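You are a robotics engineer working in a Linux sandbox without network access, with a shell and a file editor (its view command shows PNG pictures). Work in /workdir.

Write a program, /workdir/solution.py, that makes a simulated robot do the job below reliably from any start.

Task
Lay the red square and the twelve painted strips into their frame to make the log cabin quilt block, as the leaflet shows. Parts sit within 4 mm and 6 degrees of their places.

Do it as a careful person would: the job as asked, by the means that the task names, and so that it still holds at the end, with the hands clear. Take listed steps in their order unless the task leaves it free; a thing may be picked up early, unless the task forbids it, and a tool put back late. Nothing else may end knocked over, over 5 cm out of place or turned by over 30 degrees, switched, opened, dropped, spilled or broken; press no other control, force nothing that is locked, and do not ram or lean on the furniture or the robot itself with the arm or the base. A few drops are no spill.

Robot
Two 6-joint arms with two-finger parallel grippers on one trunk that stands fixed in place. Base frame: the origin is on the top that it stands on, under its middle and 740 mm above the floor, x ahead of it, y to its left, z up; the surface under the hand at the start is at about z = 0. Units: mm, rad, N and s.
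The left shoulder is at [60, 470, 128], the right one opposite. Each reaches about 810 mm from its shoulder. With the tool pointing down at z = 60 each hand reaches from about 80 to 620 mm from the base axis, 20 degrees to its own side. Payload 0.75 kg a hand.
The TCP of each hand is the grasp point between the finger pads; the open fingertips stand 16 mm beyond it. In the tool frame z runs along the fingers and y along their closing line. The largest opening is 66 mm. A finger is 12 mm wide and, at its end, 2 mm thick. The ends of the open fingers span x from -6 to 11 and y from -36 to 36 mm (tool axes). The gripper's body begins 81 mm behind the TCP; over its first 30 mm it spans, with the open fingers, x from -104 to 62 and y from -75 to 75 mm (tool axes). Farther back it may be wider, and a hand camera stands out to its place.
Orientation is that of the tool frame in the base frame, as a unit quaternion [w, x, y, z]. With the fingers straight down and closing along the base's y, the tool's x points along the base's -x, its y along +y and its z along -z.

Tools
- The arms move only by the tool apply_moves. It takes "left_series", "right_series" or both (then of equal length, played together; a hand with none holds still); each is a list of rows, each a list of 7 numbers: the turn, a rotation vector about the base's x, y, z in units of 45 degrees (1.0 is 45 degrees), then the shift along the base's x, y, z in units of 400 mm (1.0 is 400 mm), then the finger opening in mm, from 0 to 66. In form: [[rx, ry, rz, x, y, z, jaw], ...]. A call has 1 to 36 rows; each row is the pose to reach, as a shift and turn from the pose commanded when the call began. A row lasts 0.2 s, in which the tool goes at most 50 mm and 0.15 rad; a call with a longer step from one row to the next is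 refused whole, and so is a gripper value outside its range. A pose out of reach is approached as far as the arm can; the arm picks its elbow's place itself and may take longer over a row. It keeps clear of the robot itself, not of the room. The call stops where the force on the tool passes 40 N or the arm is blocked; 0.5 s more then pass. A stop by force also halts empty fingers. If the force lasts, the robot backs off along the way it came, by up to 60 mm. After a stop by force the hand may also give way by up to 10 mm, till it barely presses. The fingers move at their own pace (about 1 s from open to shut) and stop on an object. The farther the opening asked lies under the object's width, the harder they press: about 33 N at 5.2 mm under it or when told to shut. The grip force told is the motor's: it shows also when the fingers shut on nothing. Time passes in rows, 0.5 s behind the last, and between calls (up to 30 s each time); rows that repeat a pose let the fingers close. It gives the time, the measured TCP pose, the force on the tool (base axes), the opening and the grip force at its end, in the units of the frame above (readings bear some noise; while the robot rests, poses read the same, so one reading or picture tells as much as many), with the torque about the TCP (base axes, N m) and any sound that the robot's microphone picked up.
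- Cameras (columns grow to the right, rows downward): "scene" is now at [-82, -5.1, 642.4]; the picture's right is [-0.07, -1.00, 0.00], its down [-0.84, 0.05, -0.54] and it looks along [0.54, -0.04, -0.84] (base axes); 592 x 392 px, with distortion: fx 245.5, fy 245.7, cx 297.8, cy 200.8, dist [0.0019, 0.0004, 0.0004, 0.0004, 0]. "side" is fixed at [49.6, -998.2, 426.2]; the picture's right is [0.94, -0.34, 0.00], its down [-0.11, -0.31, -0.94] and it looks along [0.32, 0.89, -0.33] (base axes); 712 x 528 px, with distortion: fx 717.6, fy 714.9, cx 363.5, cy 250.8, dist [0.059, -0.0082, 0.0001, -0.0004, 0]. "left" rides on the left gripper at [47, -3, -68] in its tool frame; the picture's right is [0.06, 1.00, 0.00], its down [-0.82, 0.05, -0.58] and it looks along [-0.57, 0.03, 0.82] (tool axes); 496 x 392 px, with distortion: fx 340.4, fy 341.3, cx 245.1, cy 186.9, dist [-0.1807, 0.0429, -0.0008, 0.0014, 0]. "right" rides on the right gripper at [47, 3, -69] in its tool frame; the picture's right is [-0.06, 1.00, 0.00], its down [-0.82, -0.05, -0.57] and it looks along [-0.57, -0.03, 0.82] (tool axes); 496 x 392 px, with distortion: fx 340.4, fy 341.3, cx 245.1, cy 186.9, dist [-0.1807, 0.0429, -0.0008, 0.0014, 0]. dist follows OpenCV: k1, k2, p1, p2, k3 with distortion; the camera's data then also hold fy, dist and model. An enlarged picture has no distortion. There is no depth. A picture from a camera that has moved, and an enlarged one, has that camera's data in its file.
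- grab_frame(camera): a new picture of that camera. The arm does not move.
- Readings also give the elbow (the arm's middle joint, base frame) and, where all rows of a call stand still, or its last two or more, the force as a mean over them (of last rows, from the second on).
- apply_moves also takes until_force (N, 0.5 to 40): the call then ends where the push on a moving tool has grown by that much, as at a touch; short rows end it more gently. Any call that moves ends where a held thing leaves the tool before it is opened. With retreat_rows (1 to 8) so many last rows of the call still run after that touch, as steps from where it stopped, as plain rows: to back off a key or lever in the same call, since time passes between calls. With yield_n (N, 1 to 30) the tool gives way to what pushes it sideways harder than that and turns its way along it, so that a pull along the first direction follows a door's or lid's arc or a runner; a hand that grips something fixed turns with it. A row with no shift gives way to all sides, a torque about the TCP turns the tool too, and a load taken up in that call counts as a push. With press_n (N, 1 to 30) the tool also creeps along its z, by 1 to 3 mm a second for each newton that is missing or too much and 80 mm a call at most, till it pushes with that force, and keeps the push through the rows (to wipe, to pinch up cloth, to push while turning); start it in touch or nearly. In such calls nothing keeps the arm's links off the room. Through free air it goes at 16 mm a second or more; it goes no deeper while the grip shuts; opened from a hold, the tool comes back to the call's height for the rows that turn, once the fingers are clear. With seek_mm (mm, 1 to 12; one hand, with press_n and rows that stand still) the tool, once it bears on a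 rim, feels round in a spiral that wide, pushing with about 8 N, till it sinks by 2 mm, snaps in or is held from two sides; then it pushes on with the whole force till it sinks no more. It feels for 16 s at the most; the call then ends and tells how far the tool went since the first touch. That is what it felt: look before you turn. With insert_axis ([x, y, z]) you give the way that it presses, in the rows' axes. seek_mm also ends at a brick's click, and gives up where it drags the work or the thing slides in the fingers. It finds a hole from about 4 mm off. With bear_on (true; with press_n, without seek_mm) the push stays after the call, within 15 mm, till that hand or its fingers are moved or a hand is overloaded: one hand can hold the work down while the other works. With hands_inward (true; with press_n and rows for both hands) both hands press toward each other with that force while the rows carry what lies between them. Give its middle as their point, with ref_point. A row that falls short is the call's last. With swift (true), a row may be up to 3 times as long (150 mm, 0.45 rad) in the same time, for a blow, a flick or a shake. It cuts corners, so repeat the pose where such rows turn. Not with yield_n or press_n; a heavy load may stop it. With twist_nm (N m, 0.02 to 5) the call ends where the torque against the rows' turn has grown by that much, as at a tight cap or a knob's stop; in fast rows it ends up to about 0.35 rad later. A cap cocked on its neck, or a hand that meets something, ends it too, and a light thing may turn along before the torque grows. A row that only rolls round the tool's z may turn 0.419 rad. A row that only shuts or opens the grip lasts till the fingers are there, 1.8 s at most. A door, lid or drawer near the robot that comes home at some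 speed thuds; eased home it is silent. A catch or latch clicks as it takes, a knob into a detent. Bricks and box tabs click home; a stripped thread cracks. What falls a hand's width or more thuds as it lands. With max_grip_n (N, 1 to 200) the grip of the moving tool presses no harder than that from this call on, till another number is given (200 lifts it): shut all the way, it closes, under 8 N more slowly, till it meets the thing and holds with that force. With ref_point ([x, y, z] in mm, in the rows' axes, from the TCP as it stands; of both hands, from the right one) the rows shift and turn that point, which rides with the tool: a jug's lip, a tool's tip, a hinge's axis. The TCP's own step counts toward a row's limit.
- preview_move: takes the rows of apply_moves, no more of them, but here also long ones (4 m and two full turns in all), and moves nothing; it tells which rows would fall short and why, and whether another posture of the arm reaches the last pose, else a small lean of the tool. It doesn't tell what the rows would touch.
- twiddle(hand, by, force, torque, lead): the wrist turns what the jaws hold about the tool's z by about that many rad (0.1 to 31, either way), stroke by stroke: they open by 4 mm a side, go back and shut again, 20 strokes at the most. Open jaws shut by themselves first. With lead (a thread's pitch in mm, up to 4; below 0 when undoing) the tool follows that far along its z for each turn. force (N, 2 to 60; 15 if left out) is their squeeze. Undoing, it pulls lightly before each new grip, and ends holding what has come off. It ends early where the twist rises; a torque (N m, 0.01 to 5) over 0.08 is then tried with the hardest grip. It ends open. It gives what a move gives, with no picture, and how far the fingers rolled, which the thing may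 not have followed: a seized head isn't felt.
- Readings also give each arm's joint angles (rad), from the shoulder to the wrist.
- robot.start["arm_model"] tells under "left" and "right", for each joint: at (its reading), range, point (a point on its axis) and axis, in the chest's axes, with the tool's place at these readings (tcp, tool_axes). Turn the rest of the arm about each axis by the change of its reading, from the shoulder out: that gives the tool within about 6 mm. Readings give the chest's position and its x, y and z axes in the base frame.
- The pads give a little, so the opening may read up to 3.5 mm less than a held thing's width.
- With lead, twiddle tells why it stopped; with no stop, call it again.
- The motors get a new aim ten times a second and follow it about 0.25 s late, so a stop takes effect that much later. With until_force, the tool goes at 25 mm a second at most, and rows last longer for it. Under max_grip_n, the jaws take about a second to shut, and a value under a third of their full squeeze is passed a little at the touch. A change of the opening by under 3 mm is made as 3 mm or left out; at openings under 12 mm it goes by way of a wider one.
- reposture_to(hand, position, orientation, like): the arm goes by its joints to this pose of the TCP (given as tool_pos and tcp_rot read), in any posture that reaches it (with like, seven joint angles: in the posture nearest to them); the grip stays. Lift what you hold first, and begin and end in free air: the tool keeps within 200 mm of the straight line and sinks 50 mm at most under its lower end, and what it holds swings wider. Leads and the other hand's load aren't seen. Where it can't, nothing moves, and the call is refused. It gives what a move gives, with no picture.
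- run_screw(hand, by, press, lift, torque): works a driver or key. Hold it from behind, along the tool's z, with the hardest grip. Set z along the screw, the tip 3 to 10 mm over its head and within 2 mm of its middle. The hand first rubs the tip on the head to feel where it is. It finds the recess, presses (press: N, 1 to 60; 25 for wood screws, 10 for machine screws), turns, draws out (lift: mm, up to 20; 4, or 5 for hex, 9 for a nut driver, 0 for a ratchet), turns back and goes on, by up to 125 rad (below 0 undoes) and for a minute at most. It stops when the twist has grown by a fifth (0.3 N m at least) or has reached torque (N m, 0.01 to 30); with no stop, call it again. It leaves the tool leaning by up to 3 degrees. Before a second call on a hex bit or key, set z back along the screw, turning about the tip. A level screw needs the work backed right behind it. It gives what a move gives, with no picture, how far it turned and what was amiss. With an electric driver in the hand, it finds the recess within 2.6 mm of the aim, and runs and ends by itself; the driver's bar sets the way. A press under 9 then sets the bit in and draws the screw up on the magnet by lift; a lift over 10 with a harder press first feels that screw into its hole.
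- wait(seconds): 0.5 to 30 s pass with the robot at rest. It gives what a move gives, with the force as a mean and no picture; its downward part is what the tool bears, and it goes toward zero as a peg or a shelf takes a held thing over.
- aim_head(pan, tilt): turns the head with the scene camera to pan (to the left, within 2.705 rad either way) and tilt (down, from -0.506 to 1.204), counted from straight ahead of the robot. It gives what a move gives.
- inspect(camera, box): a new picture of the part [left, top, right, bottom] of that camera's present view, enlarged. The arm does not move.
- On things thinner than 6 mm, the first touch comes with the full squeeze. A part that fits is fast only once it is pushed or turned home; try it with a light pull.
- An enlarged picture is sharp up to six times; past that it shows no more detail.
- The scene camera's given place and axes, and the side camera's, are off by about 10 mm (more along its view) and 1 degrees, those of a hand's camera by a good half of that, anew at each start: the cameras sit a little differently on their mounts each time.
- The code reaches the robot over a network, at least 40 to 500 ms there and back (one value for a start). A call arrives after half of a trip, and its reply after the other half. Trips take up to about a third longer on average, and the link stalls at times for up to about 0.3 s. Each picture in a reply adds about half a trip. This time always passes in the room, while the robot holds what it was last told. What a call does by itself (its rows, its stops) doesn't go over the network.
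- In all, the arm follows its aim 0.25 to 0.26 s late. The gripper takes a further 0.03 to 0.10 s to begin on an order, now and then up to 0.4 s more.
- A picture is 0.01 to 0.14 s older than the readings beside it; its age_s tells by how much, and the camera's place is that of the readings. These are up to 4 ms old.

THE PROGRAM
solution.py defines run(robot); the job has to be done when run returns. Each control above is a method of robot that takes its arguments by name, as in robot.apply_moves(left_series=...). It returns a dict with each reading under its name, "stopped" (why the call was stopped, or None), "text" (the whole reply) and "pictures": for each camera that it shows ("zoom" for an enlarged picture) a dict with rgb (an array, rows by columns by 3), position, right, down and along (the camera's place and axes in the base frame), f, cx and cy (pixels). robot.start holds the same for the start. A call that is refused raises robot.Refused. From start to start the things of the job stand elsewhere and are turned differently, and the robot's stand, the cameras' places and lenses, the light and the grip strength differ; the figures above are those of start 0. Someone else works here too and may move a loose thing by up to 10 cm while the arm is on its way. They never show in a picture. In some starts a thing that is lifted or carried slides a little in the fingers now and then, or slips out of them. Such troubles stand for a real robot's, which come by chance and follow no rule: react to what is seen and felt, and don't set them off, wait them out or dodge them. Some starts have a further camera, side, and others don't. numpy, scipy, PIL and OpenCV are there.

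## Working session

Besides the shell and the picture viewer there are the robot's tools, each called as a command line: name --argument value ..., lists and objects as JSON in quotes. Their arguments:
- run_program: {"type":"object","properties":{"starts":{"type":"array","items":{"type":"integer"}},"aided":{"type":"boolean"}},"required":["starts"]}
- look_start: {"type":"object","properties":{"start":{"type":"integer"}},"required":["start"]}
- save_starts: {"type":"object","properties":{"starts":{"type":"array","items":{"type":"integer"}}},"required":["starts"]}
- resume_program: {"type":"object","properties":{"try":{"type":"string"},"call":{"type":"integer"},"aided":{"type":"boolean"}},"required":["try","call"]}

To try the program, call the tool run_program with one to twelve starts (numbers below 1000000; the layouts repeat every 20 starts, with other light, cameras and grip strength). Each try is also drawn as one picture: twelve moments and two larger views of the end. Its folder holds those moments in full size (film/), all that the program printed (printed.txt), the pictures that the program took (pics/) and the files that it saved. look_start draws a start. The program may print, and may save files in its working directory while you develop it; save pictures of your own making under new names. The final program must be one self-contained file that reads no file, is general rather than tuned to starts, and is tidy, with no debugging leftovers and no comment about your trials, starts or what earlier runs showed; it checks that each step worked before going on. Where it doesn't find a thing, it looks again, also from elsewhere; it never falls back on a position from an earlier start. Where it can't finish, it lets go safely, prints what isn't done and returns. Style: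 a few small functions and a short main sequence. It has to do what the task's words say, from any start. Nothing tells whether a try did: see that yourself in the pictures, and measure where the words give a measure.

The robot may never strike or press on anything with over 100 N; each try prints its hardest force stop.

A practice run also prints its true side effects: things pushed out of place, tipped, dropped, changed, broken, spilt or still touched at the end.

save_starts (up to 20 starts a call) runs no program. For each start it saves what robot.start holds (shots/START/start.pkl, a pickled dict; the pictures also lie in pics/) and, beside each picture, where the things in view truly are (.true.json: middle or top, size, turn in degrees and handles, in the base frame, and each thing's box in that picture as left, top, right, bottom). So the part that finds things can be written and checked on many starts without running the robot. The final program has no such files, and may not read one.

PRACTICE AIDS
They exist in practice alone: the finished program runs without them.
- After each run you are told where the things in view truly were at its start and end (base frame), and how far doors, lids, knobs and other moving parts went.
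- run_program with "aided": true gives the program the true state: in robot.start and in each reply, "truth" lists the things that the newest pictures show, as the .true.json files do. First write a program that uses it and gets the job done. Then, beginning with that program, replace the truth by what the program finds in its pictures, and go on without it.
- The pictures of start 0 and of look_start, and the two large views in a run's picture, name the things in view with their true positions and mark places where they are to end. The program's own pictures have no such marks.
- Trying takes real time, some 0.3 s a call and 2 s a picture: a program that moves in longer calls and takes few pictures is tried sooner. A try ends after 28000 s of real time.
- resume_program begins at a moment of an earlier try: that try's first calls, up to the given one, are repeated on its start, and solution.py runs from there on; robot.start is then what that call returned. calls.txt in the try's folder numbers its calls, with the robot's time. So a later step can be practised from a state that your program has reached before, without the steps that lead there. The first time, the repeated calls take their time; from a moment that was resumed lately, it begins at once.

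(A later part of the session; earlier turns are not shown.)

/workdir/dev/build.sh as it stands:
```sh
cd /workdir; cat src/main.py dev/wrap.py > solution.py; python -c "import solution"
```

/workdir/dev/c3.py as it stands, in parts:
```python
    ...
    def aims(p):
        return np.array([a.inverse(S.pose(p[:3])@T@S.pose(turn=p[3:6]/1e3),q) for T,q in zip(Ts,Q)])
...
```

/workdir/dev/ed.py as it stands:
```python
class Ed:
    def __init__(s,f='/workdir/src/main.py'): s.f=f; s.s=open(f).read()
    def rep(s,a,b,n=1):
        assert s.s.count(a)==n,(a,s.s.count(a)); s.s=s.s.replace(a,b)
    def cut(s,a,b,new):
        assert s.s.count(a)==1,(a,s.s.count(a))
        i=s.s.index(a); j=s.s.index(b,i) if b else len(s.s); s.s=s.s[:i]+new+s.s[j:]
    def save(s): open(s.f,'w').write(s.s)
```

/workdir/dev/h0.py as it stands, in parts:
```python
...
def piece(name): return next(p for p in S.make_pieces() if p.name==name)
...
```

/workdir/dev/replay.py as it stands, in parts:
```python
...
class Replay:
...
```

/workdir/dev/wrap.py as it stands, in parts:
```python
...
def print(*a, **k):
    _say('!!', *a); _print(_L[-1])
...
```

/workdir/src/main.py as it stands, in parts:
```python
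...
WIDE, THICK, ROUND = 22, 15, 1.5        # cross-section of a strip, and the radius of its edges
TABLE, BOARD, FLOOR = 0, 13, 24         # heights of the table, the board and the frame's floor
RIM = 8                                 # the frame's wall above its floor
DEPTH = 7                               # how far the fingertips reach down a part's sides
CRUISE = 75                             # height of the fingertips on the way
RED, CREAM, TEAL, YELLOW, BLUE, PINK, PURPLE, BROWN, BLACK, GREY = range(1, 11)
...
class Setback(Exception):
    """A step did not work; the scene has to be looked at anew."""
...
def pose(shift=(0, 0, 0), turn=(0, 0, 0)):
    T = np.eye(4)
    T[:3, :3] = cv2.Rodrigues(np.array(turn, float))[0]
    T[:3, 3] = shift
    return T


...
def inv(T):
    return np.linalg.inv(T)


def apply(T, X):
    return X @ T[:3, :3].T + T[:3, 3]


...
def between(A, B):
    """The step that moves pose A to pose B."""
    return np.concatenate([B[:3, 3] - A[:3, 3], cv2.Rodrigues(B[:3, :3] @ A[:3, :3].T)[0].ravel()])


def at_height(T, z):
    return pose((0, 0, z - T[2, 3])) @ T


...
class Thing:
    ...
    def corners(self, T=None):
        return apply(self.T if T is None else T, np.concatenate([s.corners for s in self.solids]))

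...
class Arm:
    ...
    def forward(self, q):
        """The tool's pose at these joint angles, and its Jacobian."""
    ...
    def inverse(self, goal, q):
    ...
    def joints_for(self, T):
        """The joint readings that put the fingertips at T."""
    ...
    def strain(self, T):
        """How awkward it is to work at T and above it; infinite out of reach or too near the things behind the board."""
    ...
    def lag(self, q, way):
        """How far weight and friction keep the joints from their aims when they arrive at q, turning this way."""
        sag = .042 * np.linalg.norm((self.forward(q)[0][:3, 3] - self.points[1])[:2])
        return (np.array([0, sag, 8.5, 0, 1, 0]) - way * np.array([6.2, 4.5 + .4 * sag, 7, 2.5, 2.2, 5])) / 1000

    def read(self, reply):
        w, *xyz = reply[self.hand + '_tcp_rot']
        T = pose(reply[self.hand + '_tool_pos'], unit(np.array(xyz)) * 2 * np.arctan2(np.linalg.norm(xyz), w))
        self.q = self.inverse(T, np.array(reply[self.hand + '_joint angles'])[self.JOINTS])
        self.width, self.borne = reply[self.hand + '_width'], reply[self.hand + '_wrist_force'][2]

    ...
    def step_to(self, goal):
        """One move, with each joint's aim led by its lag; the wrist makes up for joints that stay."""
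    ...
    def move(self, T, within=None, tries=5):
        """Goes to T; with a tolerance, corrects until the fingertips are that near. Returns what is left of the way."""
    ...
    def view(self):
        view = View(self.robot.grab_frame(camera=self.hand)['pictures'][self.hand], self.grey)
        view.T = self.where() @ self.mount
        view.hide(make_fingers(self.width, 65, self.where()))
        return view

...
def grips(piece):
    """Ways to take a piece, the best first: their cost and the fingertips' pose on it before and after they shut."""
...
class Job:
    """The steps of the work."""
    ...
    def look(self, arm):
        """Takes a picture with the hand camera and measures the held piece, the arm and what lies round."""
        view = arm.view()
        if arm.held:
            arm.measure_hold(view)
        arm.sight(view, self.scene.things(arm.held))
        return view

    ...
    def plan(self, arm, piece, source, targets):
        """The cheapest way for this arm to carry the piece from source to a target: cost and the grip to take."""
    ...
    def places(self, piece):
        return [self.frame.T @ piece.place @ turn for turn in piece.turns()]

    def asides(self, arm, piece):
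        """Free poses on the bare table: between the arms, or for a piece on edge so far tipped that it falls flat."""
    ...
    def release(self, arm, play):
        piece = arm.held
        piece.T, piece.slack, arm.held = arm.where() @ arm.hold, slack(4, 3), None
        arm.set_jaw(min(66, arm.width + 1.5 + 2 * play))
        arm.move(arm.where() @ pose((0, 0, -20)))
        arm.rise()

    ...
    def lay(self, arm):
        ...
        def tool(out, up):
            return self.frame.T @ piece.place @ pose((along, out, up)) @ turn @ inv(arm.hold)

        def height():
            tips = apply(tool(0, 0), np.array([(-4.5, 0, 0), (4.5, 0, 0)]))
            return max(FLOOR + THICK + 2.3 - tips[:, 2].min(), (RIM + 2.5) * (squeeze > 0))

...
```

```bash
cd /workdir/dev; cat > e4.py <<'EOF'
from ed import Ed
e=Ed()
e.cut('''        """How awkward it is to work at T''','''        if np.linalg.norm(apply(T, np.array([0, 0, -217]))''','''        """How awkward it is to work at T and above it; infinite out of reach or where the gripper's body has no room."""
        body = apply(T, self.BODY)
        if (body[:, 0] > BACK + .7 * body[:, 2]).any() or body[:, 2].min() < 20:
            return np.inf
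        if np.hypot(*body.T[:2]).min() < 50 or np.hypot(*(body - self.points[0]).T[:2]).min() < 115:
            return np.inf
''')
e.rep('''# shifts against turns
''','''# shifts against turns
    BODY = np.array(list(product((-108, -25, 60), (-75, 0, 75), (-98, -128))))
''')
e.rep('''CRUISE = 75                             # height of the fingertips on the way
''','''CRUISE = 75                             # height of the fingertips on the way
BACK = 585                              # where the things behind the board begin
''')
e.rep("self.bias, self.way, self.aim, self.aim_known = np.zeros(6), np.zeros(6), self.q - self.lag(self.q, 0), False","self.bias, self.way, self.aim = np.zeros(6), np.zeros(6), self.q - self.lag(self.q, 0)")
e.cut('''            if reply['stopped']:''','''    def step_to''','''            if reply['stopped']:
                break
        self.aim = aims[-1]
        if reply['stopped'] or abs(self.q - self.aim).max() > .12:
            self.aim = self.q - self.lag(self.q, 0)
            raise Setback(f'the {self.hand} arm stopped: {reply["stopped"] or "it fell short"}')

    def line_to(self, goal):
        """Joint angles along a line with a soft start and end. It bends where the held piece would swing low or far."""
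        (start, J), end, change = self.forward(self.q), self.forward(goal)[0], goal - self.q
        length, turn = np.linalg.norm((end - start)[:3, 3]), max(np.linalg.norm(J[3:] @ change), .7 * abs(change).max())
        count, path = int(max(length / 27, turn / .08, np.sqrt(length / 2))) + 2, [self.q]
        load = apply(self.tip, self.held.corners(self.hold) if self.held else np.array([(0, -36, 0), (0, 36, 0)]))
        ends = np.array([apply(start, load), apply(end, load)])
        low, far = ends[..., 2].min(1), max(BACK, ends[..., 0].max())
        for share in (1 - np.cos(np.linspace(0, np.pi, count + 1)[1:])) / 2:
            plain = self.q + share * change
            T = self.forward(plain)[0]
            T[:3, 3] = (start + share * (end - start))[:3, 3]
            x, _, z = apply(T, load).T
            T[:3, 3] += min(0, far - x.max()), 0, max(0, np.interp(share, (0, 1), low) - z.min())
            path.append(self.nearest(T, plain))
        return np.array(path)

''')
e.rep('''    def where(self):''','''    def nearest(self, goal, plain):
        """Joint angles near the plain ones that reach the goal as well as the arm can."""
        q = plain
        for _ in range(4):
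            T, J = self.forward(q)
            A, b = np.r_[J * self.WEIGHTS[:, None], 50 * np.eye(6)], np.r_[between(T, goal) * self.WEIGHTS, 50 * (plain - q)]
            q = q + np.linalg.lstsq(A, b, rcond=None)[0]
            q[2] = max(q[2], min(plain[2], .25))
        return q

    def where(self):''')
e.cut('''    def move(self, T, within=None, tries=5):''','''    def set_jaw''','''    def move(self, T, within=None):
        """Goes to T; with a tolerance, which grows with each try, corrects until it is that near. Returns what is left."""
        goal, self.parked = self.joints_for(T), False
        if goal[2] <= .1:
            raise Setback(f'the {self.hand} arm does not reach that far')
        for growth in np.arange(1, 3, .3):
            self.step_to(goal)
            error = between(self.where(), T)
            if not within or self.borne > 10 or np.linalg.norm(error * (1, 1, 1, 40, 40, 60)) < within * growth:
                break
        return error[:3]

''')
e.cut('''        if not self.aim_known:''','''    def view(self):''','''        self.read(self.robot.reposture_to(hand=self.hand, position=spot[:3, 3].tolist(), orientation=[0, 0, 1, 0],
                                          like=np.insert(self.q, 2, 0).tolist()))
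        self.aim, self.bias, self.parked = self.inverse(spot, self.q), np.zeros(6), True

''')
e.rep("arm.move(piece.T @ grip, 1.5, 3)","arm.move(piece.T @ grip, 1.5)")
e.rep("arm.move(pose((0, 0, 1)) @ tool, 2.5, 3)","arm.move(pose((0, 0, 1)) @ tool, 2.5)")
e.rep("arm.move(start, 1.6, 3)","arm.move(start, 1.6)")
e.rep("arm.move(spot @ tool, 1.2, 3)","arm.move(spot @ tool, 1.2)")
e.cut('''        if piece.colour == RED:
            arm.move(tool(0, 2), 1.2)''','''        self.release(arm, 1.5)''','''        if piece.colour == RED:
            error = arm.move(tool(0, 2), 1)
        else:
            if arm.move(tool(gap, height()), 1.6)[2] < -3:
                raise Setback(f'the {piece.name} came down on something')
            self.look(arm)
            error = arm.move(tool(-squeeze, height()), 1.1)
        if error[2] < -3:
            raise Setback(f'the {piece.name} rides on something')
''')
e.rep("for x, y in product((125, 75), (0, 70, -70))]","for y in (0, 70, -70, 140, -140)]")
e.rep("spots = [pose((x, y, TABLE + THICK / 2), (0, 0, np.pi / 2))","spots = [pose((135, y, TABLE + THICK / 2), (0, 0, np.pi / 2))")
e.rep("pose((75, y * arm.side, height)","pose((80, y * arm.side, height)")
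e.rep("for y in (170, 240, 100)]","for y in (215, 255)]")
e.save()
EOF
python e4.py; sh build.sh; cat > s2.py <<'EOF'
from dbg import *
from itertools import product
R=Replay('014_start303'); job=S.Job(R); job.frame.T=S.pose((390,-90,24))
for p in job.scene.pieces:
    if p.name not in ('red square','short cream strip','short blue strip','long purple strip'): continue
    out=[]
    for arm in job.arms:
        for yaw,flip in product((0,1.5),(1,-1)):
            p.T=S.pose((420,arm.side*200,24+11*(p.size[1]>30)),(0,0,yaw))@S.pose(turn=(flip*np.pi/2,0,0))
            out.append(job.plan(arm,p,p.T,job.asides(arm,p))[0])
        for y in (195,235):
            p.T=S.pose((80,arm.side*y,7.5)); out.append(min(job.plan(arm,p,p.T,job.places(p))[0],job.plan(arm,p,p.T,job.asides(arm,p))[0]))
        for y in (0,70,-70,140,-140):
            p.T=S.pose((135,y,7.5),(0,0,np.pi/2)); out.append(job.plan(arm,p,p.T,job.places(p))[0])
    print(p.name,np.array(out).reshape(2,-1)); p.T=None
# carried piece along random paths
rng=np.random.default_rng(1); res=[]
for k in range(160):
    arm=job.arms[k%2]; p=job.scene.pieces[rng.integers(5,13)]; g=S.grips(p); cost,grip,held=[o for o in g if np.allclose(o[1],o[2])][rng.integers(35)]
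    def rnd():
        for _ in range(999):
            T=S.at_height(S.pose((rng.uniform(130,540),arm.side*rng.uniform(-200,540),0),(0,0,rng.uniform(-3.14,3.14)))@held,75)
            if arm.strain(S.at_height(T,25))<np.inf and p.corners(T@S.inv(held))[:,0].max()<585: return T
    A,B=rnd(),rnd(); arm.held,arm.hold=p,S.inv(held); arm.q=arm.joints_for(A); P=arm.line_to(arm.joints_for(B))
    X=np.array([p.corners(arm.forward(q)[0]@arm.tip@arm.hold) for q in P]); res.append((X[...,2].min(),X[...,0].max(),np.hypot(X[...,0],X[...,1]).min(),abs(np.diff(P,axis=0)).max()*10,abs(P[-1]-arm.joints_for(B)).max()*1e3))
print(np.percentile(res,[0,2,10,50,90,100],axis=0))
EOF
python s2.py
```

```text
red square [[0.2 0.2 0.2 0.2 0.  0.  0.1 0.1 0.1 0.9 0.1]
 [0.2 0.2 0.3 0.3 0.  0.  3.5 3.5 3.6 3.5 4.1]]
short cream strip [[6.2 6.2 0.9 0.9 0.2 0.2 0.1 0.1 0.1 0.9 0.1]
 [0.2 0.2 0.3 0.3 0.2 0.2 inf inf inf inf inf]]
short blue strip [[6.2 6.2 0.9 0.9 0.2 0.2 0.1 0.1 0.1 0.9 0.1]
 [0.2 0.2 0.3 0.3 0.2 0.2 2.  2.  2.3 2.  2.3]]
long purple strip [[6.2 6.2 0.9 0.9 0.2 0.2 0.1 0.1 0.1 0.8 0.1]
 [0.2 0.2 0.3 0.3 0.2 0.2 1.1 1.1 1.4 1.1 1.3]]Traceback (most recent call last):
  File "/workdir/dev/s2.py", line 19, in <module>
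    arm=job.arms[k%2]; p=job.scene.pieces[rng.integers(5,13)]; g=S.grips(p); cost,grip,held=[o for o in g if np.allclose(o[1],o[2])][rng.integers(35)]
                                                                 ~~~~~~~^^^
  File "/workdir/solution.py", line 725, in grips
    axes, size = piece.stance()
                 ~~~~~~~~~~~~^^
  File "/workdir/solution.py", line 150, in stance
    up = abs(self.T[2, :3]).argmax()
             ~~~~~~^^^^^^^
TypeError: 'NoneType' object is not subscriptable
```

```bash
cd /workdir/dev; sed -i 's/p=job.scene.pieces\[rng.integers(5,13)\];/p=job.scene.pieces[rng.integers(5,13)]; p.T=np.eye(4);/; s/^for p in job.scene.pieces:/for p in []:/' s2.py; python s2.py
```

```text
[[ 59.3 251.6  83.9   0.5   0. ]
 [ 62.5 283.8 121.9   0.6   0. ]
 [ 64.3 318.1 146.3   0.7   0. ]
 [ 66.3 453.8 263.5   1.1   0. ]
 [ 67.1 559.7 448.9   1.6   0. ]
 [ 67.4 581.1 623.9   1.8   0. ]]
```

```bash
cd /workdir; python dev/a3.py runs/014_start3* | cut -c1-170
```

```text
300 304 spin r  -0 | held    1   -1   12    0    2 | open    1    0    2    0   11 | risen    1    0    2    0   11 | cmd err [-0.5  0.2  0.6 -0.1] 4 -0
303 65 scre r   0 | held    0    0   10    0    2 | open    3    1    0    0    0 | risen    3    1    0    0    0 | cmd err [ 0.8 -0.4  0.1  0.3] 1 -0
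303 135 ltea r   0 | held    0    0   12    0    1 | open    2    4    0    2    0 | risen    2    4    0    2    0 | cmd err [ 0.4 -0.4  0.8 -0.1] 1 -0
303 241 sblu l -10 | held    1   -3   14    0    1 | open    0    0    4    0   43 | risen    0    0    4    0   43 | cmd err [ 0.5 -3.3  3.9 -0.3] 4 1
304 64 scre r  -0 | held    0    0    8    0    0 | open    0    4    0   -1    0 | risen    0    4    0   -1    0 | cmd err [ 0.2 -0.3 -0.8  0.2] 2 -1
304 127 stea r   0 | held    1    1    8    0    0 | open    2    3    0   -1    0 | risen    2    3    0   -1    0 | cmd err [ 0.2  0.7 -0.9  0. ] 1 -0
308 101 stea r   0 | held   -1    0   10    0    1 | open    0    3    0   -1    0 | risen    0    3    0   -1    0 | cmd err [-0.9  0.3 -1.  -0.2] 1 -1
309 150 stea l -10 | held    0    1   12    0    0 | open    0    3    0   -2    0 | risen    0    3    0   -2    0 | cmd err [-0.2 -0.1 -0.3  0.2] 2 -2
310 48 red s r   0 | held    1   -1    4    0    1 | open    0   -3    0    0    0 | risen    0   -3    0    0    0 | cmd err [ 0.2 -0.7  0.1  0. ] 1 3
310 77 scre r   0 | held   -1    1   10    0    1 | open    3    1    0    0    0 | risen    3    1    0    0    0 | cmd err [-0.   0.6 -0.3  0. ] 1 0
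310 185 syel r  20 | held   -2    1   10    0    2 | open   -3    1    0    1    0 | risen   -3    1    0    1    0 | cmd err [-0.6  0.2  0.2 -0. ] 1 1
313 85 lcre r  10 | held   -2    0   10    0    1 | open   -3    0    0    1    0 | risen   -3    0    0    1    0 | cmd err [-0.5  0.2  0.4 -0.1] 1 -1
313 260 lblu r   0 | held    0    0   12    0    0 | open    0    4    0    0    0 | risen    0    4    0    0    0 | cmd err [ 0.8 -0.4  0.3  0.2] 2 -3
314 69 scre r   0 | held    1   -0   12    0    0 | open    2    3    0    8    0 | risen    2    3    0    8    0 | cmd err [0.  0.4 1.6 0.2] 4 -2
314 253 lyel r   0 | held    1   -0   10    0    0 | open    1    4    0    0    0 | risen    1    4    0    0    0 | cmd err [ 0.1 -0.3 -0.3  0. ] 1 -2
316 66 scre r   0 | held   -1    0   12    0    1 | open   -1    0    0   -5    0 | risen   -1    0    0   -5    0 | cmd err [-0.2 -0.3  0.7 -0.2] 4 -1
316 96 lcre r   0 | held   -1    0   14    0    2 | open   -1    6    0    3    0 | risen   -1    6    0    3    0 | cmd err [ 0.5 -0.2  0.3 -0.1] 1 0
316 260 lblu r   0 | held   -2   -0   12    0    0 | open   -3    5    0    2    0 | risen   -3    5    0    2    0 | cmd err [-1.   0.1  0.4  0.3] 2 -0
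319 219 sblu l -20 | held    3    1   14    0    1 | open    3    1    0    0    0 | risen    3    1    0    0    0 | cmd err [ 1.8 -0.1 -1.5  0. ] 4 2
151
held [-0.1 -0.1 10.  -0.   0.8] [0.9 0.8 2.5 0.3 1. ]
drop [ 0.1  0.6 -9.4  0.1 -0.4] [0.8 1.1 2.4 1.1 3.7]
rise [0. 0. 0. 0. 0.] [0. 0. 0. 0. 0.]
cmd [ 0.1  0.1 -0.1  0.   0.  -0. ] [0.6 0.6 1.  0.2 0.2 0.2]
```

```bash
cd /workdir; python - <<'EOF'
import re,glob,pickle,numpy as np
rows=pickle.load(open('/tmp/rows.pkl','rb')); out=[]
for r in rows:
    if r[1][:3]=='red' or r[1][1:3] in('pi','pu'): continue
    L=open(f'runs/014_start{r[0]}/log.txt').read().split('\n'); hz=pz=None
    for l in L:
        m=re.match(r'\[(\d+)\] (hold|PICKED.*hold) \[(.*?)\]',l)
        if m and int(m[1])<=r[10]:
            hz=float(m[3].split()[2])
            if 'PICK' in l: pz=hz
    out.append((pz,hz,r[7][2],r[4][2],r[5][1]-r[4][1],abs(r[5][3]),r[4][1],abs(int(r[3]))))
o=np.array(out); np.set_printoptions(precision=1,suppress=True)
print('pick z, hold z, cmd z, true h, jump, yaw, y0, lean'); print(o.mean(0),o.std(0))
for h in range(5,16):
    m=(o[:,3].round()==h)
    if m.any(): print(h,m.sum(),o[m].mean(0),o[m,4].max())
EOF
```

```text
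pick z, hold z, cmd z, true h, jump, yaw, y0, lean
[-0.  -0.5 -0.1 10.6  0.7  0.8  0.3  2.8] [1.  1.2 0.8 1.5 1.4 1.1 0.6 5.9]
8 13 [ 1.1  1.  -0.6  8.2  0.9  0.6  0.3  2.3] 4.0
10 44 [ 0.1 -0.3 -0.4 10.   0.4  0.5  0.3  3. ] 3.997563308076394
12 33 [-0.3 -0.9  0.5 11.7  0.8  1.4  0.3  2.1] 5.0738954845379
14 5 [-1.8 -2.8  0.7 13.9  1.9  0.8 -0.3  8. ] 5.366267189260611
```

```bash
cd /workdir; sed -i 's/^DEPTH = 7 /DEPTH = 6 /; s/FLOOR + THICK + 2.3 - tips/FLOOR + THICK + 2.1 - tips/' src/main.py; sh dev/build.sh; cp src/main.py dev/main_016.py
```

```text
(no output)
```

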